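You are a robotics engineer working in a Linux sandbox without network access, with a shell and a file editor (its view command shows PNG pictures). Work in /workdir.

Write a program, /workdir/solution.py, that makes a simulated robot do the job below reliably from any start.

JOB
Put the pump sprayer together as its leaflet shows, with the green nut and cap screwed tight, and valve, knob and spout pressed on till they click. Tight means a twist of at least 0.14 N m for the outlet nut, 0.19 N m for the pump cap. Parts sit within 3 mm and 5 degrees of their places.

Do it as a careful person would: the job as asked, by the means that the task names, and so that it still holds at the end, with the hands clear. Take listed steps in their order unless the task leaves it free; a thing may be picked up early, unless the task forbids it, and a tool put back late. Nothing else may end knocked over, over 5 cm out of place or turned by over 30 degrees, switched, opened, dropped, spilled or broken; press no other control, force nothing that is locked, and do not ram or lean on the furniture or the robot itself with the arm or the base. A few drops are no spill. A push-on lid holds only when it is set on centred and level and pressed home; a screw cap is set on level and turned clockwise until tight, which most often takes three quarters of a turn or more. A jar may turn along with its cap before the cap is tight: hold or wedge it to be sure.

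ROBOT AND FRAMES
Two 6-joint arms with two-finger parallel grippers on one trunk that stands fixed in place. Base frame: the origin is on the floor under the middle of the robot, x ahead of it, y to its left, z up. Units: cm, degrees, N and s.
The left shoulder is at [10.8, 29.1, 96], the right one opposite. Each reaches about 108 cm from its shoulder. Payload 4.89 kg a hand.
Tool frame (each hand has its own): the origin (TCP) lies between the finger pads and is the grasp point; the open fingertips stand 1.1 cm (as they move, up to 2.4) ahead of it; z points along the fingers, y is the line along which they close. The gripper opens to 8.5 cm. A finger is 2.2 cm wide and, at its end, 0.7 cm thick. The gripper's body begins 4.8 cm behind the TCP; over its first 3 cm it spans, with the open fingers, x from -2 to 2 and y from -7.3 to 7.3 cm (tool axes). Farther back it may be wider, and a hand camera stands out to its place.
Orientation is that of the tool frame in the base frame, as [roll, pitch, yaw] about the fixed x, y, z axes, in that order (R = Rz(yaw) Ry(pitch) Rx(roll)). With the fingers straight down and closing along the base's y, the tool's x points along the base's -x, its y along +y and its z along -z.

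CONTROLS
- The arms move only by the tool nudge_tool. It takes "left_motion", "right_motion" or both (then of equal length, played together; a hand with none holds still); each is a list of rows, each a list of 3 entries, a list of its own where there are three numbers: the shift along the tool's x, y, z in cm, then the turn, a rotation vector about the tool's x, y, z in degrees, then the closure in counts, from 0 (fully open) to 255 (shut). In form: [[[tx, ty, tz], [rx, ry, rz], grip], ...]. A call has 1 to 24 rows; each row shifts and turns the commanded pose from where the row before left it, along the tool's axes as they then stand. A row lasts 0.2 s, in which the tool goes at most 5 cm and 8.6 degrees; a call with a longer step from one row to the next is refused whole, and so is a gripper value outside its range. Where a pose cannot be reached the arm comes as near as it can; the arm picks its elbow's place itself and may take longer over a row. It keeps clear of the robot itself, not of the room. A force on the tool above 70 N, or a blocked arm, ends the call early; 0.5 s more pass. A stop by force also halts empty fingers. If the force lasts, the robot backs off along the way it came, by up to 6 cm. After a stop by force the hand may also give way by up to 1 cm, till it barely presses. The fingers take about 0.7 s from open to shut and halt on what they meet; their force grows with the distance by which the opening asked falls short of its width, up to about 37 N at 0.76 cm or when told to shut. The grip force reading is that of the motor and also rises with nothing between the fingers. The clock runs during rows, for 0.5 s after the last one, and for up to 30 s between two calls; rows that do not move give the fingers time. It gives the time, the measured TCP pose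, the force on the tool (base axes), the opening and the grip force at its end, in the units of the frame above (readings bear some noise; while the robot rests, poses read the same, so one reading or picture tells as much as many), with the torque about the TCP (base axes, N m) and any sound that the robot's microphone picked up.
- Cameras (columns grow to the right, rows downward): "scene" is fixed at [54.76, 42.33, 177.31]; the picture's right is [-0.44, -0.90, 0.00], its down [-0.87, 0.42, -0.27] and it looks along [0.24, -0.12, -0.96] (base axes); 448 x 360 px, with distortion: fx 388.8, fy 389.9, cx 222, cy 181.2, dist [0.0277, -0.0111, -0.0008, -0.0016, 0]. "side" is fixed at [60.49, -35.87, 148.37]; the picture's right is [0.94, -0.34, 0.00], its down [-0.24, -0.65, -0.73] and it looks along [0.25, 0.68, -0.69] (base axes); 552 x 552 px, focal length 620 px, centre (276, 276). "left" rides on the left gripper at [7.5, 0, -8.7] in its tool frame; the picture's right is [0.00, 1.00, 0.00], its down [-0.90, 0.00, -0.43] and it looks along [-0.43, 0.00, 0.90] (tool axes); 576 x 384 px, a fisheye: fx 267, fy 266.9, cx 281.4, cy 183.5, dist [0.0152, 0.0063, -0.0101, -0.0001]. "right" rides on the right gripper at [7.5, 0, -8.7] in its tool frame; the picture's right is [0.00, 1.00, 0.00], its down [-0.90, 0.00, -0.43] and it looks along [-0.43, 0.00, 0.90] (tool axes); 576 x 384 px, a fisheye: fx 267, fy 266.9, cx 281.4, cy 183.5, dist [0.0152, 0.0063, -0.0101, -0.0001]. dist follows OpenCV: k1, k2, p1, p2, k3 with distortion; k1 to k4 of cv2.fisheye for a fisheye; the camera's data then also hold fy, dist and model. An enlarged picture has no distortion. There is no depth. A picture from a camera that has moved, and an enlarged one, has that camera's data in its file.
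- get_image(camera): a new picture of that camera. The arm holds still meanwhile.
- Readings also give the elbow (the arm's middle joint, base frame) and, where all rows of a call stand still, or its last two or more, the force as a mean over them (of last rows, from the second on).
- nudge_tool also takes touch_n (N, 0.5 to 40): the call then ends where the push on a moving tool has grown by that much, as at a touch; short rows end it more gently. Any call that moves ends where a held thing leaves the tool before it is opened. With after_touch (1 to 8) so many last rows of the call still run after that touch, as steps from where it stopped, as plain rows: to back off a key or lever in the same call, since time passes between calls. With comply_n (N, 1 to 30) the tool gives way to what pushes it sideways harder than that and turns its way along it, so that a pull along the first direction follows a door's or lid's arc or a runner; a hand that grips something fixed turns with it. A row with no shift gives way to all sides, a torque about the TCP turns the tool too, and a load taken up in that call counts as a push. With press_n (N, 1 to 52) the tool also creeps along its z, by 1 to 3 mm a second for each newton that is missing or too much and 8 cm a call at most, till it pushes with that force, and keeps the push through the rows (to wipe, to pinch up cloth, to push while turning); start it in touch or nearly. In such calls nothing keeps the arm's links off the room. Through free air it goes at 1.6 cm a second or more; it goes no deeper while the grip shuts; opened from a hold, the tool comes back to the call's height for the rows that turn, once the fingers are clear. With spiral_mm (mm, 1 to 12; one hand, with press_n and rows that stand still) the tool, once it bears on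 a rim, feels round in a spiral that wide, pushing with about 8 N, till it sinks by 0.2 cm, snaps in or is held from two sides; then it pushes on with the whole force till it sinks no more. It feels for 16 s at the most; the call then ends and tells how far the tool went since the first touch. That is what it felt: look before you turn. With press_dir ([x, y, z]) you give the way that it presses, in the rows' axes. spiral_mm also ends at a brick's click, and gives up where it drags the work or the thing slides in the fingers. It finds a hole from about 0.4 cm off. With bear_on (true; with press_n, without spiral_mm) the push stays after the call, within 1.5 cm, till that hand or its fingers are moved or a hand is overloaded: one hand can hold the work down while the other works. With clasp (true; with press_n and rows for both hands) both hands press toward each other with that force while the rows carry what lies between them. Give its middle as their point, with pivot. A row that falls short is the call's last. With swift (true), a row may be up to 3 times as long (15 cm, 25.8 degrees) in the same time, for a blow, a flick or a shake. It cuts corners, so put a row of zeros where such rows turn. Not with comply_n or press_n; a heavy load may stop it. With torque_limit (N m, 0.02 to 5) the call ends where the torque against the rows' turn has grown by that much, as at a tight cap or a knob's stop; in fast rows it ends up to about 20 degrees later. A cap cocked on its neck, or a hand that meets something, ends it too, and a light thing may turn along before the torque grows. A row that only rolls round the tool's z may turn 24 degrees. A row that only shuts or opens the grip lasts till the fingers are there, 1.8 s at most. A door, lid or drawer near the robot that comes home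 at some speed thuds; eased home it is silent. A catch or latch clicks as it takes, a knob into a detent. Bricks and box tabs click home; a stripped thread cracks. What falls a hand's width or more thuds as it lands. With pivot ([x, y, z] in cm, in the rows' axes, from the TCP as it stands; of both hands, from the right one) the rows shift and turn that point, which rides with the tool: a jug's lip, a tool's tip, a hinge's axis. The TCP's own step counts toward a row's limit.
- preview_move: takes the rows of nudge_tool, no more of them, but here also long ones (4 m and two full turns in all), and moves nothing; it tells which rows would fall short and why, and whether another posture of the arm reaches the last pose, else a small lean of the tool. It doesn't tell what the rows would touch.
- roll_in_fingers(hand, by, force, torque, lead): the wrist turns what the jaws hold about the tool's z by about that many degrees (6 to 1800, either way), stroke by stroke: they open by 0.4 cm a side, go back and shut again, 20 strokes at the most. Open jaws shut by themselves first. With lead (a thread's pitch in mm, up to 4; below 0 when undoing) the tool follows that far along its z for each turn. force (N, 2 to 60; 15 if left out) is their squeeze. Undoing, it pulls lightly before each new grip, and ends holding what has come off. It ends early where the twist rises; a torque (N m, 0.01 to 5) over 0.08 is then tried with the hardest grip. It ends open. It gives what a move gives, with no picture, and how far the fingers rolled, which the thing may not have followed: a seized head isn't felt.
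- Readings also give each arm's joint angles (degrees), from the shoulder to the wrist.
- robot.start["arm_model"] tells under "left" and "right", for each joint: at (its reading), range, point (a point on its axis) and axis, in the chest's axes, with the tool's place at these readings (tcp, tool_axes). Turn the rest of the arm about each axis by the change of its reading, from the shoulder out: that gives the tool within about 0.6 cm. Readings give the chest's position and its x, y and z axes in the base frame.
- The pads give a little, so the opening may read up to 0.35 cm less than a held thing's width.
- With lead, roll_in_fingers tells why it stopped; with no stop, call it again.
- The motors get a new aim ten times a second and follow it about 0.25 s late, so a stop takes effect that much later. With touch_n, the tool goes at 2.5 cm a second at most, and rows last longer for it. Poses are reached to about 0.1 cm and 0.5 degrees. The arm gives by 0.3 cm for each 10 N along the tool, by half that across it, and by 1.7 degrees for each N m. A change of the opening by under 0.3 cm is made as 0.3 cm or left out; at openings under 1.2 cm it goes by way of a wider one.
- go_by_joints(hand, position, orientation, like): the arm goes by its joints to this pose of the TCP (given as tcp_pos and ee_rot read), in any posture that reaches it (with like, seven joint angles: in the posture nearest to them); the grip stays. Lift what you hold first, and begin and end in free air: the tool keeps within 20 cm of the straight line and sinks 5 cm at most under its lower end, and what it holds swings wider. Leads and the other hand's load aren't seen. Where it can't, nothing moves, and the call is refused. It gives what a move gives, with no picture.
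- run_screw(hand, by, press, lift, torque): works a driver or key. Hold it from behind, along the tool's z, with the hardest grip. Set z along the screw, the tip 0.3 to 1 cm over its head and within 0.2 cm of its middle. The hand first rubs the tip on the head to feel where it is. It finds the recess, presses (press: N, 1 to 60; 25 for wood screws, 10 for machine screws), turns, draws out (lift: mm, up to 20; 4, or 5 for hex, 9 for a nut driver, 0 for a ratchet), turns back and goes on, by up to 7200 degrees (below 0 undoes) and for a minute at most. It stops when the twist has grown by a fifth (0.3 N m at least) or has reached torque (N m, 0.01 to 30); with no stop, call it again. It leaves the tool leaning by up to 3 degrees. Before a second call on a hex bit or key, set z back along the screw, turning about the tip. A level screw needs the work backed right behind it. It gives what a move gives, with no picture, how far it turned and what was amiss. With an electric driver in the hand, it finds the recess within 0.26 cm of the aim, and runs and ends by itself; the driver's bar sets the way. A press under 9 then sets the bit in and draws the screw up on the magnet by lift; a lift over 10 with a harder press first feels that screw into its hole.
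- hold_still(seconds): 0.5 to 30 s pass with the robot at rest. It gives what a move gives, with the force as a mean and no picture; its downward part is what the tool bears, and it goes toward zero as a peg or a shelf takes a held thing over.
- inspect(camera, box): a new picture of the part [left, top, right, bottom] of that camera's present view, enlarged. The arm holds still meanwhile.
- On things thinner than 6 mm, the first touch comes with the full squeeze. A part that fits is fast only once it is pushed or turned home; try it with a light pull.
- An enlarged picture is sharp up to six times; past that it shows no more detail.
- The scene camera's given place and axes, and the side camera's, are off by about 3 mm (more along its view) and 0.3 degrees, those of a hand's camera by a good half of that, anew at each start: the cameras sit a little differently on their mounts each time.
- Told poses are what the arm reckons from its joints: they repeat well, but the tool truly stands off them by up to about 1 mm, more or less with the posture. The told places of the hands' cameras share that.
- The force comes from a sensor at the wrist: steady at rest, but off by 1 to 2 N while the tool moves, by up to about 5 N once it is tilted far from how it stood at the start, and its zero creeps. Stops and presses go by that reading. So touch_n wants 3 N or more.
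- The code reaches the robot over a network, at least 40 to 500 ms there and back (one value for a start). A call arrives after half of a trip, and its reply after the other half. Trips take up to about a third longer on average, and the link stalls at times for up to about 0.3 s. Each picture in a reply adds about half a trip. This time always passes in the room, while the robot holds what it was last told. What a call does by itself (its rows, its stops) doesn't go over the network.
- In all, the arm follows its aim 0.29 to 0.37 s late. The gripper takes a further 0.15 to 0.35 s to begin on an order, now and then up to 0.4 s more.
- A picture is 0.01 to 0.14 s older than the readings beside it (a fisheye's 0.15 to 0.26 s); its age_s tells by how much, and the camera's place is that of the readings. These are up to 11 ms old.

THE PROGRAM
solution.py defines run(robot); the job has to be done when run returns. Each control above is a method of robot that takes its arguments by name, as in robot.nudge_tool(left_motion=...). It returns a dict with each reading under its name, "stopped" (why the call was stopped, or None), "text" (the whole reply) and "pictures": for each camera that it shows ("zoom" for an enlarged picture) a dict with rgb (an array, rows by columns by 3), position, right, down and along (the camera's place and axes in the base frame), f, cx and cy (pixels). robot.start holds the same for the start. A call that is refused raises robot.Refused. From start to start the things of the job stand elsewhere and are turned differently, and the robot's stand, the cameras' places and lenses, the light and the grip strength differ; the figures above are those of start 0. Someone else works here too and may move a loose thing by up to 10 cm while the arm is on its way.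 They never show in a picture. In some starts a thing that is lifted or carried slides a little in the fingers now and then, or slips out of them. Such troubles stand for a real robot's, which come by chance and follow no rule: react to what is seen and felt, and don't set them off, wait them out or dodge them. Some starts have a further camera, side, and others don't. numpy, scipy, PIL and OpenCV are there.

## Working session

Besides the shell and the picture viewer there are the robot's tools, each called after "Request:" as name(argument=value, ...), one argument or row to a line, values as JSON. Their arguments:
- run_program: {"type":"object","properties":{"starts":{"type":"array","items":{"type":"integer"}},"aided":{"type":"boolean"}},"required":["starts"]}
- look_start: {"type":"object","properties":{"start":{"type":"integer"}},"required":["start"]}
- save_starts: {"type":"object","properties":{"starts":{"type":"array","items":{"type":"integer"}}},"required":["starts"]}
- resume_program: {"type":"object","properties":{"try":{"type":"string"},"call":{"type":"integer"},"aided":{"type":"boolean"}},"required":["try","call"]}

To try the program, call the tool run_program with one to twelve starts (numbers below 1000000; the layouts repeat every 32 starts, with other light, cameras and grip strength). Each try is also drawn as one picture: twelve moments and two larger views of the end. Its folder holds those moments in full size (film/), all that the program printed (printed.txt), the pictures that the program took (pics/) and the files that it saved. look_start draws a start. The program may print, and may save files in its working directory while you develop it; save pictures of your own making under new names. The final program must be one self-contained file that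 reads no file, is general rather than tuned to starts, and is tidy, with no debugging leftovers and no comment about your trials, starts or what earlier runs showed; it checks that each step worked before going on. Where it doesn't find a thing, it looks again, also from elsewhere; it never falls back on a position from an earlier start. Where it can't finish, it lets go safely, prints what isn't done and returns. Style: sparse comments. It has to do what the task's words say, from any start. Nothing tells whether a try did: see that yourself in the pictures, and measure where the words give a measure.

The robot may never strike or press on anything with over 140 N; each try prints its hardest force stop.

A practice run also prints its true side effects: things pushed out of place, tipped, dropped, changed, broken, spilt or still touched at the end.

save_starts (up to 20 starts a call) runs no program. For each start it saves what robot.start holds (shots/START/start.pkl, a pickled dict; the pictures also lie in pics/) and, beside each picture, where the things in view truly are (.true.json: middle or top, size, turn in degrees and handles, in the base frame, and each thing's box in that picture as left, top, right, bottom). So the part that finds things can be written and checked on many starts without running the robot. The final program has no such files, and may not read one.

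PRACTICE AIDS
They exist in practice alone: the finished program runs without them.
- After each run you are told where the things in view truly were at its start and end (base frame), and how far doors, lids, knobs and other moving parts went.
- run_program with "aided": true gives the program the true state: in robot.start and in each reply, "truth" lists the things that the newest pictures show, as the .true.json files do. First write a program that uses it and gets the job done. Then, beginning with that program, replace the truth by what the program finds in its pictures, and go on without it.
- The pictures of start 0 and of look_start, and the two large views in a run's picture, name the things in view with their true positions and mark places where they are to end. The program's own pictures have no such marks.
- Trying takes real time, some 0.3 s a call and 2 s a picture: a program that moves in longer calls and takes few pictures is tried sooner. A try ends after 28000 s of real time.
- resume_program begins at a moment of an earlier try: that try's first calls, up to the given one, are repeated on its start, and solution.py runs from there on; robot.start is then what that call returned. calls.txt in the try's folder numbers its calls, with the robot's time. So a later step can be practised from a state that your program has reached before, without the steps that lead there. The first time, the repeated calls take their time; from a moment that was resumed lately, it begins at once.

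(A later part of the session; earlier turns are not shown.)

View /workdir/tmp/m.png

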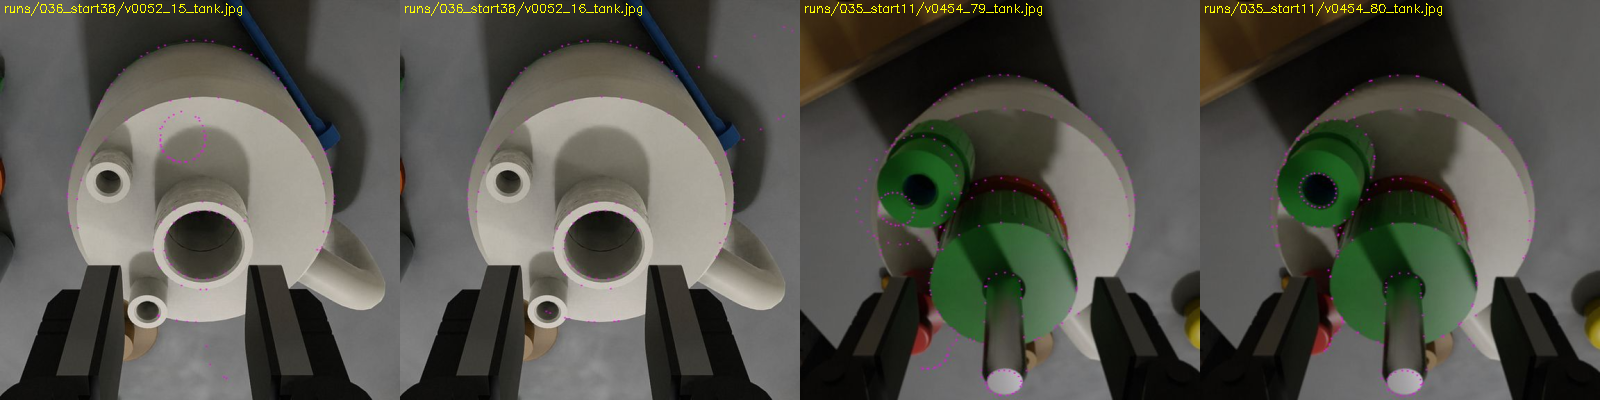

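```bash
cd /workdir && ls && wc -l src/*.py && cat src/01_base.py src/02_shapes.py
```

```text
__pycache__
build.sh
dev
mont.py
pics
runs
shots
solution.py
src
start0
tmp
  124 src/01_base.py
  201 src/02_shapes.py
  293 src/03_vision.py
  199 src/04_arm.py
  241 src/05_scene.py
   68 src/06_eyes.py
  307 src/07_hand.py
  359 src/08_job.py
  231 src/09_steps.py
 2023 total
"""Puts the pump sprayer together in the order of its leaflet.

Things are found by fitting their known shapes to pictures: roughly from the scene
camera, finely from the working hand's camera, which is first calibrated on the tank.
Lengths are in cm, angles in degrees, and poses are 4 x 4 matrices in the base frame.
"""
import functools
import itertools
from collections import namedtuple
from contextlib import suppress

import cv2
import numpy as np
from scipy.ndimage import gaussian_filter1d
from scipy.optimize import least_squares
from scipy.spatial.transform import Rotation

TABLE_Z = 72.0
X, Y, Z = np.eye(3)
HOME = np.eye(4)
inv = np.linalg.inv
norm = np.linalg.norm


class Trouble(Exception):
    """A step went wrong, and may be tried again."""


class NoWay(Trouble):
    """The hand can't get to a place."""


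class Lost(Exception):
    """The job can't go on."""


# ---------------------------------------------------------------- geometry

def unit(v):
    v = np.asarray(v, float)
    return v / np.maximum(norm(v, axis=-1, keepdims=True), 1e-12)


def pose_of(position, rotation=np.eye(3)):
    pose = np.eye(4)
    pose[:3, :3], pose[:3, 3] = rotation, position
    return pose


def shift(x, y=None, z=None):
    return pose_of(x if y is None else (x, y, z))


def turn(axis, degrees, about=(0, 0, 0)):
    rotation = cv2.Rodrigues(unit(axis) * np.radians(degrees))[0]
    return pose_of(about - rotation @ np.asarray(about, float), rotation)


def twist(move):
    """The pose for a shift and a rotation vector in degrees."""
    return pose_of(move[:3], cv2.Rodrigues(np.radians(move[3:]))[0])


def frame(position, z, x):
    z = unit(z)
    x = unit(x - z * np.dot(x, z))
    return pose_of(position, np.column_stack([x, np.cross(z, x), z]))


def standing(x, y, yaw=0.0, z=TABLE_Z):
    return shift(x, y, z) @ turn(Z, yaw)


def apply(pose, points):
    return np.asarray(points, float) @ pose[:3, :3].T + pose[:3, 3]


def apply_each(poses, points):
    return points @ poses[:, :3, :3].transpose(0, 2, 1) + poses[:, None, :3, 3]


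def angle(u, v):
    return np.degrees(np.arccos(np.clip(np.sum(unit(u) * unit(v), axis=-1), -1, 1)))


def wrap(degrees):
    return (degrees + 180) % 360 - 180


def heading(v):
    return np.degrees(np.arctan2(v[1], v[0]))


def level(degrees):
    return np.array([np.cos(np.radians(degrees)), np.sin(np.radians(degrees)), 0.0])


def rotation_between(a, b):
    """The rotation vector from pose a to pose b, in a's axes."""
    return Rotation.from_matrix(a[:3, :3].T @ b[:3, :3]).as_rotvec(degrees=True)


def distance(a, b):
    return norm(a[:3, 3] - b[:3, 3])


def near(a, b, length, degrees):
    return distance(a, b) < length and norm(rotation_between(a, b)) < degrees


def straight(a, b, step=4.5):
    """Evenly spaced poses on the straight way from a to b, without a itself."""
    way, spin = b[:3, 3] - a[:3, 3], rotation_between(a, b)
    count = int(max(norm(way) / step, norm(spin) / 8.3)) + 1
    return [shift(way * s) @ a @ twist(np.r_[0, 0, 0, spin * s])
            for s in np.arange(1, count + 1) / count]


def through(poses, step=4.5):
    return [pose for a, b in zip(poses, poses[1:]) for pose in straight(a, b, step)]


def ramp(value, low, high):
    return np.clip((value - low) / (high - low), 0, 1)


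# ---------------------------------------------------------------- shapes

def circle(radius, z, count=48):
    a = np.arange(count) * 2 * np.pi / count
    return np.stack([radius * np.cos(a), radius * np.sin(a), np.full(count, z)], 1)


class Shape:
    """Convex hulls and rims that show in pictures; boxes and rods that are in the way.

    Each hull and rim has a cue: a colour, 'dark' or 'light' against its
    surroundings, or 'edge' for any contrast.
    """

    def __init__(self):
        self.hulls, self.rims, self.solids, self.members = [], [], [], []

    def lathe(self, cue, *profile, at=HOME):
        for (r0, z0), (r1, z1) in zip(profile, profile[1:]):
            if z1 > z0:
                self.hulls.append((cue, apply(at, np.vstack([circle(r0, z0), circle(r1, z1)]))))
                self.rod(max(r0, r1), z0, z1, at)
        return self

    def rod(self, radius, z0, z1, at=HOME):
        half = np.array([radius, radius, (z1 - z0) / 2])
        self.solids.append((True, at @ shift(0, 0, (z0 + z1) / 2), half))
        return self

    def box(self, cue, xs, ys, zs, at=HOME):
        corners = np.array(list(itertools.product(xs, ys, zs)), float)
        if cue:
            self.hulls.append((cue, apply(at, corners)))
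        self.solids.append((False, at @ shift(corners.mean(0)), np.ptp(corners, axis=0) / 2))
        return self

    def rim(self, cue, radius, z, at=HOME):
        self.rims.append((cue, apply(at, circle(radius, z)), at[:3, 2]))
        return self

    def add(self, other, at=HOME):
        self.members.append((other, at))
        self.hulls += [(cue, apply(at, points)) for cue, points in other.hulls]
        self.rims += [(cue, apply(at, points), at[:3, :3] @ up) for cue, points, up in other.rims]
        self.solids += [(is_rod, at @ pose, half) for is_rod, pose, half in other.solids]
        return self

    @property
    def corners(self):
        return np.vstack([points for _, points in self.hulls])

    @property
    def middle(self):
        corners = self.corners
        return (corners.min(0) + corners.max(0)) / 2

    @property
    def extent(self):
        return norm(self.corners - self.middle, axis=1).max()

    def coloured(self, cue):
        """The corners of the hulls with that cue, or else all corners."""
        return np.vstack([points for own, points in self.hulls if own == cue] or [self.corners])

    def skin(self, spacing):
        """Points all over the solids."""
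        points = []
        for is_rod, pose, half in self.solids:
            lines = [np.linspace(-h, h, int(np.ceil(2 * h / spacing)) + 1) for h in half]
            grid = np.array(list(itertools.product(*lines)))
            grid = grid[(np.abs(grid) > half - 1e-6).any(1)]
            if is_rod:
                grid[:, :2] = unit(grid[:, :2]) * np.abs(grid[:, :2]).max(1, keepdims=True)
            points.append(apply(pose, grid))
        return np.vstack(points)

    def gap(self, points):
        """The signed distance from each point to the nearest solid."""
        flat = np.reshape(points, (-1, 3))
        best = np.full(len(flat), 99.0)
        for is_rod, pose, half in self.solids:
            x, y, z = np.abs(pose[:3, :3].T @ (flat - pose[:3, 3]).T)
            if is_rod:
                out = np.array([np.sqrt(x * x + y * y) - half[0], z - half[2]])
            else:
                out = np.array([x, y, z]) - half[:, None]
            outside = np.sqrt((np.maximum(out, 0) ** 2).sum(0))
            best = np.minimum(best, outside + np.minimum(out.max(0), 0))
        return best.reshape(np.shape(points)[:-1])

    def in_sight(self, eye, points, grow):
        """The solids that come near the bundle of sight lines to these points."""
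        if len(self.solids) < 4 or not len(points):
            return self.solids
        offsets = np.array([pose[:3, 3] for _, pose, _ in self.solids]) - eye
        sizes = norm(np.array([half for *_, half in self.solids]) + grow, axis=1) / norm(offsets, axis=1)
        axis = points.mean(0) - eye
        apart = angle(offsets, axis) - angle(points - eye, axis).max()
        return itertools.compress(self.solids, (sizes > 1) | (np.sin(np.radians(np.minimum(apart, 90))) < sizes))

    def crossed(self, eye, points, grow=0.0, until=1.0):
        """Whether the sight line to each point meets a solid before that share of its length."""
        hit = np.zeros(len(points), bool)
        for is_rod, pose, half in self.in_sight(eye, points, grow):
            start = (eye - pose[:3, 3]) @ pose[:3, :3]
            way = (points - eye) @ pose[:3, :3] + 1e-9
            size = half + grow
            ends = np.sort([(-size - start) / way, (size - start) / way], axis=0)
            first, last = ends[0].max(1), ends[1].min(1)
            if is_rod:
                a, b = (way[:, :2] ** 2).sum(1), way[:, :2] @ start[:2]
                root = b * b - a * (start[:2] @ start[:2] - size[0] ** 2)
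                spread = np.sqrt(np.maximum(root, 0))
                first = np.maximum(first, (-b - spread) / a)
                last = np.minimum(last, (-b + spread) / a)
            hit |= (first < last) & (first < until) & (last > 0)
        return hit


def ring_shape():
    shape = Shape()
    section = (2.81, 0), (2.81, 0.8), (2.28, 0.8), (2.16, 0.65), (2.16, 0.15), (2.28, 0)
    loops = [circle(r, z, 24) for r, z in section]
    for i in range(24):
        shape.hulls.append(('orange', np.vstack([loop[[i - 1, i]] for loop in loops])))
    for i in range(12):
        shape.box(None, (2.15, 2.8), (-0.66, 0.66), (0, 0.8), turn(Z, 30 * i))
    return shape


def tank_shape():
    shape = Shape().lathe('light', (5.9, 0), (6.2, 0.3), (6.2, 9.3), (5.6, 10.4))
    shape.rim('edge', 5.6, 10.4)
    shape.lathe('light', (2.05, 10.4), (2.05, 13.0)).rim('light', 2.05, 13.0)
    shape.rim('dark', 1.6, 12.9)
    for boss in (OUTLET, VALVE_BOSS):
        shape.lathe('light', (0.9, 10.4), (0.9, 12.0), at=boss).rim('light', 0.9, 12.0, boss)
        shape.rim('dark', 0.5, 11.9, boss)
    bends = np.array([(5.5, 0, 8.1), (9.4, 0, 8.1), (11.0, 0, 6.6), (11.0, 0, 3.7), (9.4, 0, 2.2),
                      (5.5, 0, 2.2)])
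    for a, b in zip(bends, bends[1:]):
        shape.lathe('light', (1.15, -0.4), (1.15, norm(b - a) + 0.4), at=frame(a, b - a, Y))
    return shape


def block_shape():
    shape = Shape().box('wood', (-3.2, 3.2), (-9.75, 9.75), (0, 7.5))
    for hole, radius in ((TUBE_HOLE, 0.55), (PLUNGER_HOLE, 1.27), (BARREL_HOLE, 1.65)):
        shape.rim('dark', radius, 7.5, hole)
    return shape


def leaflet_shape():
    lean = turn(Y, 27.5)
    shape = Shape().box('light', (0, 0.2), (-21, 21), (0, 29.6), lean)
    return shape.box(None, (0, 5), (-21, 21), (3, 28), lean).box(None, (0, 19), (-21, 21), (0, 1))


def table_shape():
    """The wall stands along the table's left edge, and a cluttered bench on its right."""
    shape = Shape().box(None, (-33.5, 33.5), (-34, 34), (-4, 0))
    shape.hulls.append(('edge', np.array([[x, y, 0.0] for x in (-33.5, 33.5) for y in (-34, 34)])))
    shape.box(None, (-200, 200), (34.6, 60), (-72, 200))
    shape.box(None, (-25, 60), (-130, -35), (-72, 1)).box(None, (0, 60), (-130, -40), (0, 12))
    return shape.box(None, (-27, 60), (-130, -48), (0, 28))


TABLE_HALF = (33.5, 34.0)
OUTLET, VALVE_BOSS = shift(-4.6, 0, 0), shift(0, -4.6, 0)
TUBE_HOLE, PLUNGER_HOLE, BARREL_HOLE = shift(0, -6.25, 0), shift(0, 0.2, 0), shift(0, 6.9, 0)
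NOZZLE = shift(0, 0, 2.73) @ turn(Y, 76)

SHAPES = {
    'table': table_shape(),
    'leaflet': leaflet_shape(),
    'block': block_shape(),
    'tank': tank_shape(),
    'rest': Shape().lathe('wood', (2.79, 0), (2.79, 0.57), (1.2, 0.57), (1.2, 2.4))
                   .rim('edge', 1.2, 2.4).rim('dark', 0.51, 2.3),
    'tube': Shape().lathe('blue', (0.2, 0), (0.3, 0.2), (0.3, 10.0), (0.43, 10.3), (0.43, 10.8),
                          (0.85, 10.8), (0.85, 11.7), (0.75, 11.8)),
    'nut': Shape().lathe('green', (1.45, 0), (1.45, 2.35), (1.23, 2.35), (1.23, 3.96))
                  .rim('edge', 0.55, 3.96),
    'valve': Shape().lathe('red', (1.25, 0), (1.25, 1.8), (0.6, 1.8), (0.6, 2.57), (0.95, 2.57),
                           (0.95, 3.05), (0.81, 3.2)),
    'ring': ring_shape(),
    'barrel': Shape().lathe('edge', (1.2, 0), (1.52, 0.4), (1.52, 9.0), (2.04, 9.0), (2.04, 9.9))
                     .rim('edge', 2.04, 9.9).rim('dark', 1.2, 9.8),
    'plunger': Shape().lathe('dark', (1.15, 0), (1.15, 1.0))
                      .lathe('edge', (0.6, 1.0), (0.6, 13.4), (0.44, 13.7)).rim('edge', 0.44, 13.7),
    'cap': Shape().lathe('green', (2.59, 0), (2.59, 3.1)).rim('edge', 2.59, 3.1).rim('edge', 0.65, 3.05)
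                  .rim('edge', 2.59, 0, turn(X, 180)).rim('edge', 2.22, 0, turn(X, 180)),
    'knob': Shape().lathe('yellow', (1.38, 0), (1.38, 1.76), (2.09, 1.76), (2.09, 2.57), (1.4, 3.0)),
    'spout': Shape().lathe('dark', (0.26, 0), (0.45, 0.36), (0.45, 1.4), (1.04, 1.4), (1.04, 3.56),
                           (0.93, 3.73))
                    .lathe('green', (0.58, 3.73), (0.58, 4.0))
                    .lathe('dark', (0.44, 0.6), (0.44, 2.4), at=NOZZLE)
                    .lathe('brass', (0.6, 2.4), (0.6, 3.27), (0.29, 3.77), at=NOZZLE),
}
```

```bash
cd /workdir && cat src/03_vision.py src/04_arm.py
```

```text
# ---------------------------------------------------------------- vision

# hue, its tolerance, and the saturation from which a colour counts
COLOURS = {'green': (121, 28, 0.16), 'yellow': (53, 9, 0.35), 'orange': (21, 9, 0.3),
           'red': (2, 10, 0.25), 'blue': (214, 25, 0.2), 'wood': (36, 10, 0.25),
           'brass': (42, 14, 0.35)}

Outline = namedtuple('Outline', 'points pixels normals cues share')
Fit = namedtuple('Fit', 'pose score')
NO_FIT = Fit(None, 0.0)


def cue_map(cue, rgb):
    """An image that is higher inside what has this cue than around it."""
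    if cue in COLOURS:
        hue, tolerance, least = COLOURS[cue]
        hues, saturation, value = cv2.split(cv2.cvtColor(np.maximum(rgb, 0), cv2.COLOR_RGB2HSV))
        saturation = saturation * value / (value + 8)
        return (ramp(np.abs(wrap(hues - hue)), 1.3 * tolerance, 0.7 * tolerance)
                * ramp(saturation, 0.6 * least, least + 0.25))[..., None]
    if cue == 'edge':
        return np.log(np.maximum(rgb, 0) + 6) * 1.5
    light = np.log(np.maximum(rgb.mean(-1, keepdims=True), 0) + 6)
    return light * 2 if cue == 'light' else -light


def stitch(tiles):
    """One picture of enlarged ones that overlap, with their exposures evened out."""
    focal = tiles[0]['f']
    warps = [np.array([[1, 0, -t['cx']], [0, 1, -t['cy']]]) * focal / t['f'] for t in tiles]
    low = np.min([warp[:, 2] for warp in warps], 0)
    high = np.max([warp @ [*t['rgb'].shape[1::-1], 1] for warp, t in zip(warps, tiles)], 0)
    width, height = (high - low).astype(int)
    whole, filled = np.zeros((height, width, 3), np.float32), np.zeros((height, width), bool)
    for warp, tile in zip(warps, tiles):
        warp[:, 2] -= low
        padded = np.dstack([tile['rgb'], np.ones(tile['rgb'].shape[:2])]).astype(np.float32)
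        placed = cv2.warpAffine(padded, warp, (width, height))
        rgb, covered = placed[..., :3], placed[..., 3] > 0.99
        shared = covered & filled
        if shared.any():
            rgb = rgb * whole[shared].mean() / rgb[shared].mean()
        whole[covered & ~filled] = rgb[covered & ~filled]
        filled |= covered
    return dict(tiles[0], rgb=whole, cx=-low[0], cy=-low[1])


class View:
    """A picture without distortion, with what hides things in it."""

    def __init__(self, picture, white=1.0, mount=np.zeros(6)):
        self.rgb = (picture['rgb'] / white).astype(np.float32)
        self.focal, self.centre = picture['f'], np.array([picture['cx'], picture['cy']])
        self.size = np.array(self.rgb.shape[1::-1])
        self.told = frame(picture['position'], picture['along'], np.array(picture['right']))
        self.pose = self.told @ twist(mount)
        self.robot, self.things, self.margin = Shape(), Shape(), -0.03
        self.cache = {}

    @property
    def eye(self):
        return self.pose[:3, 3]

    def project(self, points):
        local = (points - self.eye) @ self.pose[:3, :3]
        return local[..., :2] / np.maximum(local[..., 2:], 0.5) * self.focal + self.centre

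    def ray(self, pixels):
        flat = (np.asarray(pixels) - self.centre) / self.focal
        return np.concatenate([flat, np.ones_like(flat[..., :1])], -1) @ self.pose[:3, :3].T

    def on_plane(self, pixels, z):
        ray = self.ray(pixels)
        return self.eye + ray * (z - self.eye[2]) / np.minimum(ray[..., 2:], -0.02)

    def scale(self, point):
        """Pixels for each cm at that point."""
        return self.focal / max((point - self.eye) @ self.pose[:3, 2], 0.5)

    def sample(self, pixels):
        return cv2.remap(self.rgb, pixels.astype(np.float32), None, cv2.INTER_LINEAR,
                         borderMode=cv2.BORDER_REPLICATE)

    def shows(self, points):
        pixels = self.project(points)
        inside = ((pixels > 4) & (pixels < self.size - 5)).all(1)
        margin = 0.2 + 0.006 * norm(points.mean(0) - self.eye)
        behind = 1 + 4 / norm(points - self.eye, axis=1)
        return (inside & ~self.robot.crossed(self.eye, points, margin, behind)
                & ~self.things.crossed(self.eye, points, self.margin, 1 - (behind - 1) / 30))

    def slopes(self, cue, step):
        """Gradients of a cue at a coarser resolution, with their strength levelled off."""
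        if (cue, step) not in self.cache:
            small = cv2.GaussianBlur(self.rgb, (0, 0), 0.4 * step)[::step, ::step]
            image = cue_map(cue, np.ascontiguousarray(small))
            slope = np.stack([np.gradient(image, axis=1), np.gradient(image, axis=0)], -1)
            strength = norm(slope, axis=-1)
            slope = np.take_along_axis(slope, strength.argmax(-1)[..., None, None], 2)[:, :, 0]
            self.cache[cue, step] = -slope / (strength.max(-1, keepdims=True) + 0.07)
        return self.cache[cue, step]


def outline(view, shape, pose, count=200):
    """Visible points on a shape's outline and rims, with their outward normals in the picture."""
    if shape.members:
        return joint_outline(view, shape.members, pose, count)
    features = shape.hulls + [(cue, points, up) for cue, points, up in shape.rims
                              if angle(pose[:3, :3] @ up, view.eye - apply(pose, points[0])) < 80]
    loops = []
    for cue, points, *_ in features:
        pixels = view.project(apply(pose, points)).astype(np.float32)
        order = cv2.convexHull(pixels, returnPoints=False)[:, 0]
        loops.append((cue, points[order], pixels[order]))
    starts, ends = (np.vstack([np.roll(loop[1], k, 0) for loop in loops]) for k in (0, -1))
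    tails, heads = (np.vstack([np.roll(loop[2], k, 0) for loop in loops]) for k in (0, -1))
    owner = np.concatenate([np.full(len(loop[1]), i) for i, loop in enumerate(loops)])
    is_telling = np.array([cue == 'brass' or bool(up) and (cue == 'dark' or np.ptp(points[:, 0]) < 1.4)
                           for cue, points, *up in features])
    lengths = norm(heads - tails, axis=1) * np.where(is_telling[owner], 2.5, 1) + 1e-9
    passed = np.cumsum(lengths)
    marks = np.arange(0.1, passed[-1], max(passed[-1] / (4 * count), 1.0))
    edge = np.searchsorted(passed, marks)
    part = 1 - (passed[edge] - marks) / lengths[edge]
    points = starts[edge] + part[:, None] * (ends - starts)[edge]
    normals = unit((heads - tails)[edge][:, ::-1] * [1, -1])
    placed = apply(pose, points)
    pixels = view.project(placed)

    keep = np.ones(len(points), bool)
    is_rim = owner[edge] >= len(shape.hulls)
    probes = pixels + 0.6 * normals
    for _, _, loop in loops[:len(shape.hulls)]:
        within = np.flatnonzero(keep & ~is_rim & ((probes > loop.min(0)) & (probes < loop.max(0))).all(1))
        sides = (np.roll(loop, -1, 0) - loop)[:, ::-1] * [1, -1]
        keep[within] = (probes[within] @ sides.T - (loop * sides).sum(1)).max(1) > 0
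    if is_rim.any():
        keep[is_rim] = ~shape.crossed(apply(inv(pose), view.eye), points[is_rim], -0.13)
    chosen = np.flatnonzero(keep)
    chosen = chosen[np.linspace(0, len(chosen) - 1, min(count, len(chosen))).astype(int)]
    seen = view.shows(placed[chosen])
    chosen = chosen[seen]
    cues = np.array([loop[0] for loop in loops])[owner[edge[chosen]]]
    return Outline(points[chosen], pixels[chosen], normals[chosen], cues, seen.mean())


def joint_outline(view, members, pose, count):
    """The outlines of a thing and of the parts on it, less what they hide of one another."""
    eye, lines = apply(inv(pose), view.eye), []
    for i, (shape, at) in enumerate(members):
        line = outline(view, shape, pose @ at, count // 3 if i else count)
        points, keep = apply(at, line.points), np.ones(len(line.points), bool)
        for other, place in members[:i] + members[i + 1:]:
            keep &= ~other.crossed(apply(inv(place), eye), apply(inv(place), points), -0.03, 0.995)
        lines.append(Outline(points[keep], line.pixels[keep], line.normals[keep], line.cues[keep],
                             line.share))
    return Outline(*map(np.concatenate, list(zip(*lines))[:4]), lines[0].share)


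def find_edges(view, line, reach):
    """For each outline point, how far out along its normal the edge lies, and how clear it is."""
    pitch = max(0.5, reach / 12)
    steps = np.arange(-1 - round(reach / pitch) - 5, round(reach / pitch) + 7) * pitch
    along = line.normals[:, ::-1] * [1, -1]
    strips = line.pixels[:, None] + steps[:, None] * line.normals[:, None]
    profile = sum(view.sample(strips + k * along[:, None]) for k in (-1.2, 0, 1.2)) / 3
    score = np.zeros(profile.shape[:2])
    for cue in set(line.cues):
        rows = line.cues == cue
        slope = -gaussian_filter1d(cue_map(cue, profile[rows]), 1.5, axis=1, order=1)
        score[rows] = np.abs(slope).max(-1) if cue == 'edge' else np.maximum(slope[..., 0], 0)
    score /= score + 0.04
    peak = (score >= np.roll(score, 1, 1)) & (score >= np.roll(score, -1, 1))
    rank = score * peak * np.exp(-0.35 * (steps / reach) ** 2) * (np.abs(steps) <= reach + pitch)
    rows, best = np.arange(len(score)), rank.argmax(1)
    clarity = score[rows, best] * (rank[rows, best] > 0)

    contrast = norm(gaussian_filter1d(profile, 1.5, axis=1, order=1), axis=-1)
    around = np.clip(best[:, None] + np.arange(-3, 4), 1, len(steps) - 2)
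    best = around[rows, contrast[rows[:, None], around].argmax(1)]
    a, b, c = (contrast[rows, best + k] for k in (-1, 0, 1))
    fraction = np.clip(0.5 * (a - c) / np.minimum(a - 2 * b + c, -1e-6), -0.5, 0.5)
    return steps[best] + pitch * fraction, clarity


def refine(views, shape, guess, slack, axes=np.eye(3), reach=0.25):
    """Moves a pose onto the edges. Slack is how far it may be off along and about the axes."""
    pivot = pose_of(apply(guess, shape.middle), axes)
    move, pose = np.zeros(6), guess
    prior = np.diag(1 / np.square(np.asarray(slack, float)))
    for narrowing in (1, 0.7, 0.45, 0.3, 0.15, 0.1, 0.1):
        slopes, offsets, weights, widths, shares = [], [], [], [], []
        for view in views:
            line = outline(view, shape, pose)
            shares.append(line.share)
            if len(line.points) < 8:
                continue
            width = max(1.5, reach * narrowing * view.scale(pivot[:3, 3]))
            offset, clarity = find_edges(view, line, width)
            placed = apply(pose, line.points)
            depth = (placed - view.eye) @ view.pose[:3, 2]
            inward = -((line.pixels - view.centre) * line.normals).sum(1)
            push = np.c_[line.normals * view.focal, inward] / depth[:, None] @ view.pose[:3, :3].T
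            swing = np.radians(np.cross(placed - pivot[:3, 3], push))
            slopes.append(np.c_[push @ axes, swing @ axes])
            offsets.append(offset)
            weights.append(clarity)
            widths.append(np.full(len(offset), width))
        if not slopes:
            return NO_FIT
        slopes = np.vstack(slopes)
        offsets, weights, widths = map(np.concatenate, (offsets, weights, widths))
        step = np.zeros(6)
        for _ in range(4):
            miss = offsets - slopes @ step
            weight = 0.3 * (weights / (1 + (3 * miss / widths) ** 2)) ** 2
            step = np.linalg.solve(slopes.T * weight @ slopes + prior,
                                   slopes.T @ (weight * offsets) - prior @ move)
        move = move + step
        pose = pivot @ twist(move) @ inv(pivot) @ guess
    found = np.abs(offsets - slopes @ step) < max(1.2, 0.035 * view.scale(pivot[:3, 3]))
    return Fit(pose, np.mean(found * ramp(weights, 0.1, 0.4)) * min(1, 0.5 + max(shares)))


def match(view, shape, guess, spread, keep_height=True, detail=30):
    """Slides a pose's outline over the picture; gives the best score and the pose moved there."""
    middle = apply(guess, shape.middle)
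    scale = view.scale(middle)
    step = max(1, round(scale / np.clip(detail / shape.extent, detail / 20, detail / 2.7)))
    line = outline(view, shape, guess, 110)
    if line.share < 0.2:
        return 0.0, guess
    span = int(min(spread * scale / step, 150)) + 1
    score = np.zeros((2 * span + 1, 2 * span + 1), np.float32)
    for cue in set(line.cues):
        padded = np.pad(view.slopes(cue, step), ((span, span + 1), (span, span + 1), (0, 0)))
        rows = line.cues == cue
        for (u, v), (a, b) in zip(np.round(line.pixels[rows] / step).astype(int), line.normals[rows]):
            window = padded[v:v + len(score), u:u + len(score)]
            agreement = window[..., 0] * a + window[..., 1] * b
            score += np.abs(agreement) if cue == 'edge' else np.maximum(agreement, -0.3)
    row, column = np.unravel_index(score.argmax(), score.shape)
    pixel = view.project(middle) + (np.array([column, row]) - span) * step
    if keep_height:
        moved = view.on_plane(pixel, middle[2])
    else:
        moved = view.eye + view.ray(pixel) * view.focal / scale
    return score.max() / len(line.points) * min(1, 0.5 + line.share), shift(moved - middle) @ guess


def all_round(view, shape, pose):
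    """A factor that is low where only one side of an outline shows, as any edge would fit that."""
    normals = outline(view, shape, pose, 60).normals
    return 1 - 0.4 * ramp(norm(normals.sum(0)) / max(len(normals), 1), 0.45, 0.8)


def best_of(fits):
    return max(fits, key=lambda fit: fit.score, default=NO_FIT)


def shortlist(view, shape, guesses, spread, keep_height, detail, kept):
    ranked = sorted((match(view, shape, guess, spread, keep_height, detail) for guess in guesses),
                    key=lambda item: -item[0])
    return [pose for score, pose in ranked[:kept] if score > 0.7 * ranked[0][0]]


def locate(view, shape, guesses, spread, slack, axes=np.eye(3), keep_height=True):
    """The best fit of a shape within that spread of any of the guesses."""
    for detail, kept in ((30, 8), (75, 3)):
        guesses = shortlist(view, shape, guesses, spread, keep_height, detail, kept)
        spread = min(spread, 0.12 * shape.extent)
    fits = [refine([view], shape, guess, slack, axes, max(0.25, 0.03 * shape.extent)) for guess in guesses]
    return best_of(Fit(pose, (support + match(view, shape, pose, 0, keep_height, 75)[0]) / 2
                       * all_round(view, shape, pose)) for pose, support in fits if support)


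def locate_freely(view, shape, guesses, spread):
    """As locate, for a part that may stand at any slant."""
    corners, centre = shape.corners, shape.middle

    def above_table(pose):
        sight = apply(pose, centre) - view.eye
        return shift(sight / sight[2] * max(TABLE_Z - apply(pose, corners)[:, 2].min(), 0)) @ pose

    slack = (1, 1, 0.6, 10, 10, 10)
    poses = shortlist(view, shape, map(above_table, guesses), spread, True, 16, 20 + len(guesses) // 20)
    for reach in (0.5, 0.3):
        fits = [refine([view], shape, pose, slack, reach=reach) for pose in poses]
        poses = [above_table(fit.pose) for fit in fits if fit.score]
        poses = shortlist(view, shape, poses, 0.3, True, 30, 8 + len(poses) // 5)
    return locate(view, shape, poses, 0.3, slack)


# ---------------------------------------------------------------- the arm

UPPER_ARM, FOREARM, WRIST_SIDE, WRIST_OUT, HAND_LENGTH = 42.5, 39.2, 13.4, 10.0, 24.2
FULL_GAP, GIVE = 8.5, 0.048
CAMERA = frame((7.5, 0, -8.7), (-0.43, 0, 0.903), Y)

Posture = namedtuple('Posture', 'elbow wrist centre out across bend roll')


def fingertip(gap):
    """How far the fingertips stand ahead of the TCP at that opening."""
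    return np.sqrt(32.66 - (gap / 2 - 0.58) ** 2) - 3.33


def finger_shape(gap):
    shape, inner, tip = Shape(), gap / 2, fingertip(gap)
    for side in (HOME, turn(Z, 180)):
        shape.box(None, (-1.1, 1.1), (inner, inner + 0.7), (tip - 3.8, tip), side)
        shape.box(None, (-0.8, 0.8), (inner + 0.7, inner + 1.4), (tip - 4.2, tip - 0.6), side)
    return shape


def palm_shape(gap):
    shape, inner, tip = Shape(), gap / 2, fingertip(gap)
    for side in (HOME, turn(Z, 180)):
        shape.box(None, (-1.5, 1.5), (inner, inner + 3.2), (tip - 5.7, tip - 4.0), side)
        shape.box(None, (-2, 2), (inner, 6.1 + 0.15 * gap), (-9.5, tip - 5.7), side)
    shape.box(None, (-2, 2), (-4.2, 4.2), (-10.5, -4.8)).rod(3.8, -14, -8.4)
    return shape.box(None, (-5.4, -2.9), (-1.8, 1.8), (-12.2, -8.4))


@functools.lru_cache(None)
def hand_points(gap):
    """Points on the fingers, and on the rest of the hand with its camera."""
    camera = Shape().box(None, (6.4, 10), (-2.2, 2.2), (-11.7, -8.4))
    return finger_shape(gap).skin(0.75), palm_shape(gap).add(camera).skin(2.0)


class Arm:
    """One arm: where its links lie for a pose of the tool, and its moves."""

    def __init__(self, robot, side):
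        self.robot, self.side = robot, side
        self.reading, self.clicked = robot.start, False
        self.base = np.add(robot.start['arm_model'][side]['point'][0], robot.start['chest position'])
        self.offset = -WRIST_SIDE if side == 'left' else WRIST_SIDE
        self.aim = self.pose
        self.first_heading = heading(self.aim[:3, 3] - self.base)
        self.closure = round(255 * max(0, 1 - self.gap / FULL_GAP))

    def note(self, reading):
        self.reading = reading
        self.clicked |= 'snap' in str(reading.get('heard'))

    def read(self, name):
        return np.array(self.reading[f'{self.side}_{name}'], float)

    @property
    def pose(self):
        rotation = Rotation.from_euler('xyz', self.read('ee_rot'), degrees=True)
        return pose_of(self.read('tcp_pos'), rotation.as_matrix())

    @property
    def gap(self):
        return float(self.read('finger_gap'))

    def posture(self, poses):
        poses = np.reshape(poses, (-1, 4, 4))
        x, y, z, position = poses[:, :3].transpose(2, 0, 1)
        centre = position - HAND_LENGTH * z
        away = centre - self.base
        pan = np.arctan2(away[:, 1], away[:, 0])
        pan -= np.arcsin(np.clip(self.offset / norm(away[:, :2], axis=1), -1, 1))
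        ahead = np.stack([np.cos(pan), np.sin(pan), 0 * pan], 1)
        across = np.cross(Z, ahead)
        out = unit(np.cross(z, across))
        wrist = centre - WRIST_OUT * out - self.offset * across
        far, high = ((wrist - self.base) * ahead).sum(1), wrist[:, 2] - self.base[2]
        cosine = (far ** 2 + high ** 2 - UPPER_ARM ** 2 - FOREARM ** 2) / (2 * UPPER_ARM * FOREARM)
        bend = np.arccos(np.clip(cosine, -1, 1))
        lift = np.arctan2(far, high) - np.arctan2(FOREARM * np.sin(bend),
                                                  UPPER_ARM + FOREARM * np.cos(bend))
        elbow = self.base + UPPER_ARM * (np.sin(lift)[:, None] * ahead + np.cos(lift)[:, None] * Z)
        roll = np.arctan2((y * out).sum(1), -(x * out).sum(1))
        return Posture(elbow, wrist, centre, out, across, np.degrees(bend), np.degrees(roll))

    def strain(self, poses):
        """A cost for each pose that grows toward the joints' limits, and is infinite past them."""
        poses = np.reshape(poses, (-1, 4, 4))
        posture = self.posture(poses)
        sideways = np.abs(angle(poses[:, :3, 2], posture.across) - 90)
        cost = (2 * ramp(posture.bend, 40, 10) ** 2 + ramp(posture.bend, 125, 150)
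                + ramp(np.abs(posture.roll), 60, 165) ** 2 + ramp(sideways, 45, 65))
        within = ((posture.bend > 10) & (posture.bend < 150) & (np.abs(posture.roll) < 166)
                  & (sideways < 65) & (norm((posture.centre - self.base)[:, :2], axis=1) > 22))
        return np.where(within, cost, np.inf)

    def balls(self, poses):
        """Centres and radii of balls that hold the links, for each pose."""
        poses = np.reshape(poses, (-1, 4, 4))
        posture = self.posture(poses)
        beside = self.offset * posture.across
        chains = ((poses[:, :3, 3] - 16 * poses[:, :3, 2], posture.centre, 3, 5.0),
                  (posture.centre, posture.wrist + beside, 3, 6.0),
                  (posture.wrist + beside, posture.wrist, 3, 6.8),
                  (posture.wrist, posture.elbow, 8, 5.5),
                  (posture.elbow, posture.elbow + beside, 3, 8.0))
        centres = [np.linspace(a, b, count, axis=1) for a, b, count, _ in chains]
        return np.hstack(centres), np.concatenate([[r] * count for *_, count, r in chains])

    def hand_shape(self):
        return Shape().add(finger_shape(self.gap), self.pose).add(palm_shape(self.gap), self.pose)

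    def shape(self):
        shape = self.hand_shape()
        centres, radii = self.balls(self.pose)
        for centre, radius in zip(centres[0], 0.75 * radii):
            shape.rod(radius, -radius, radius, shift(centre))
        return shape

    def rolled(self, pose, roll):
        """The pose turned about the tool's z till the last joint stands at that angle."""
        return pose @ turn(Z, roll - self.posture(pose).roll[0])

    def drawn_in(self, pose, height, back):
        """The pose at that height, and nearer to the shoulder as far as there is room."""
        inward = (self.base - pose[:3, 3]) * [1, 1, 0]
        return shift((height - pose[2, 3]) * Z + unit(inward) * np.clip(norm(inward) - 45, 0, back)) @ pose

    def glide(self, a, b):
        """Poses from a to b on a straight way that keeps the last joint within its range."""
        first, last = self.posture([a, b]).roll
        axis, lean = np.cross(a[:3, 2], b[:3, 2]) + 1e-9, angle(a[:3, 2], b[:3, 2])
        least = int(max(distance(a, b) / 4.5, abs(last - first) / 8, lean / 8)) + 1
        for count in range(least, 2 * least + 8):
            poses = [self.rolled(shift((b - a)[:3, 3] * s) @ turn(axis, lean * s, a[:3, 3]) @ a,
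                                 first + (last - first) * s) for s in np.arange(count + 1) / count]
            if max(norm(rotation_between(*pair)) for pair in zip(poses, poses[1:])) < 8.3:
                break
        return through(poses)

    def follow(self, poses, **options):
        """Moves through the poses, a row for each; tells why it stopped early, if it did."""
        for first in range(0, len(poses), 24):
            aims = [self.aim, *poses[first:first + 24]]
            rows = [[apply(inv(a), b[:3, 3]).tolist(), rotation_between(a, b).tolist(), self.closure]
                    for a, b in zip(aims, aims[1:])]
            self.note(self.robot.nudge_tool(**{f'{self.side}_motion': rows}, **options))
            self.aim = aims[-1]
            if self.reading['stopped']:
                self.aim = self.pose
                return self.reading['stopped']
            if 'press_n' in options:
                self.aim = self.pose @ shift(0, 0, GIVE * abs(self.read('force')[2]))
                return None
        self.track()
        return None

    def track(self):
        """Corrects the reckoned aim by what the motors' rounding doesn't explain."""
        pose = self.pose
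        error = np.r_[(pose - self.aim)[:3, 3], self.aim[:3, :3] @ rotation_between(self.aim, pose)]
        rounding = np.repeat([0.06, 0.35], 3)
        excess = twist(error - np.clip(error, -rounding, rounding))
        self.aim = pose_of(self.aim[:3, 3] + excess[:3, 3], excess[:3, :3] @ self.aim[:3, :3])

    def slide(self, goal, step=4.5, **options):
        return self.follow(straight(self.aim, goal, step), **options)

    def lift(self, height, step=1.5, **options):
        return self.slide(shift(0, 0, height) @ self.aim, step, **options)

    def press(self, force):
        self.follow([self.aim] * 6, press_n=force)

    def ease(self):
        self.slide(self.pose)

    def wind(self, degrees, force, **options):
        """Turns the tool clockwise under a push; gives how far it went and why it stopped."""
        roll = self.posture(self.pose).roll[0]
        stopped = self.slide(self.aim @ turn(Z, degrees), press_n=force, **options)
        return self.posture(self.pose).roll[0] - roll, stopped

    def set_gap(self, gap):
        closure = int(np.clip(round(255 * (1 - gap / FULL_GAP)), 0, 255))
        if closure != self.closure:
            self.closure = closure
            self.follow([self.aim])

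    def settle(self):
        self.note(self.robot.hold_still(seconds=0.5))

    def tuck(self, swing=0):
        """A pose up near the shoulder, out of the scene camera's way."""
        spot = self.base + 29 * level(self.first_heading + np.sign(self.offset) * swing) + 16 * Z
        return self.rolled(frame(spot, -Z, X), 0)
```

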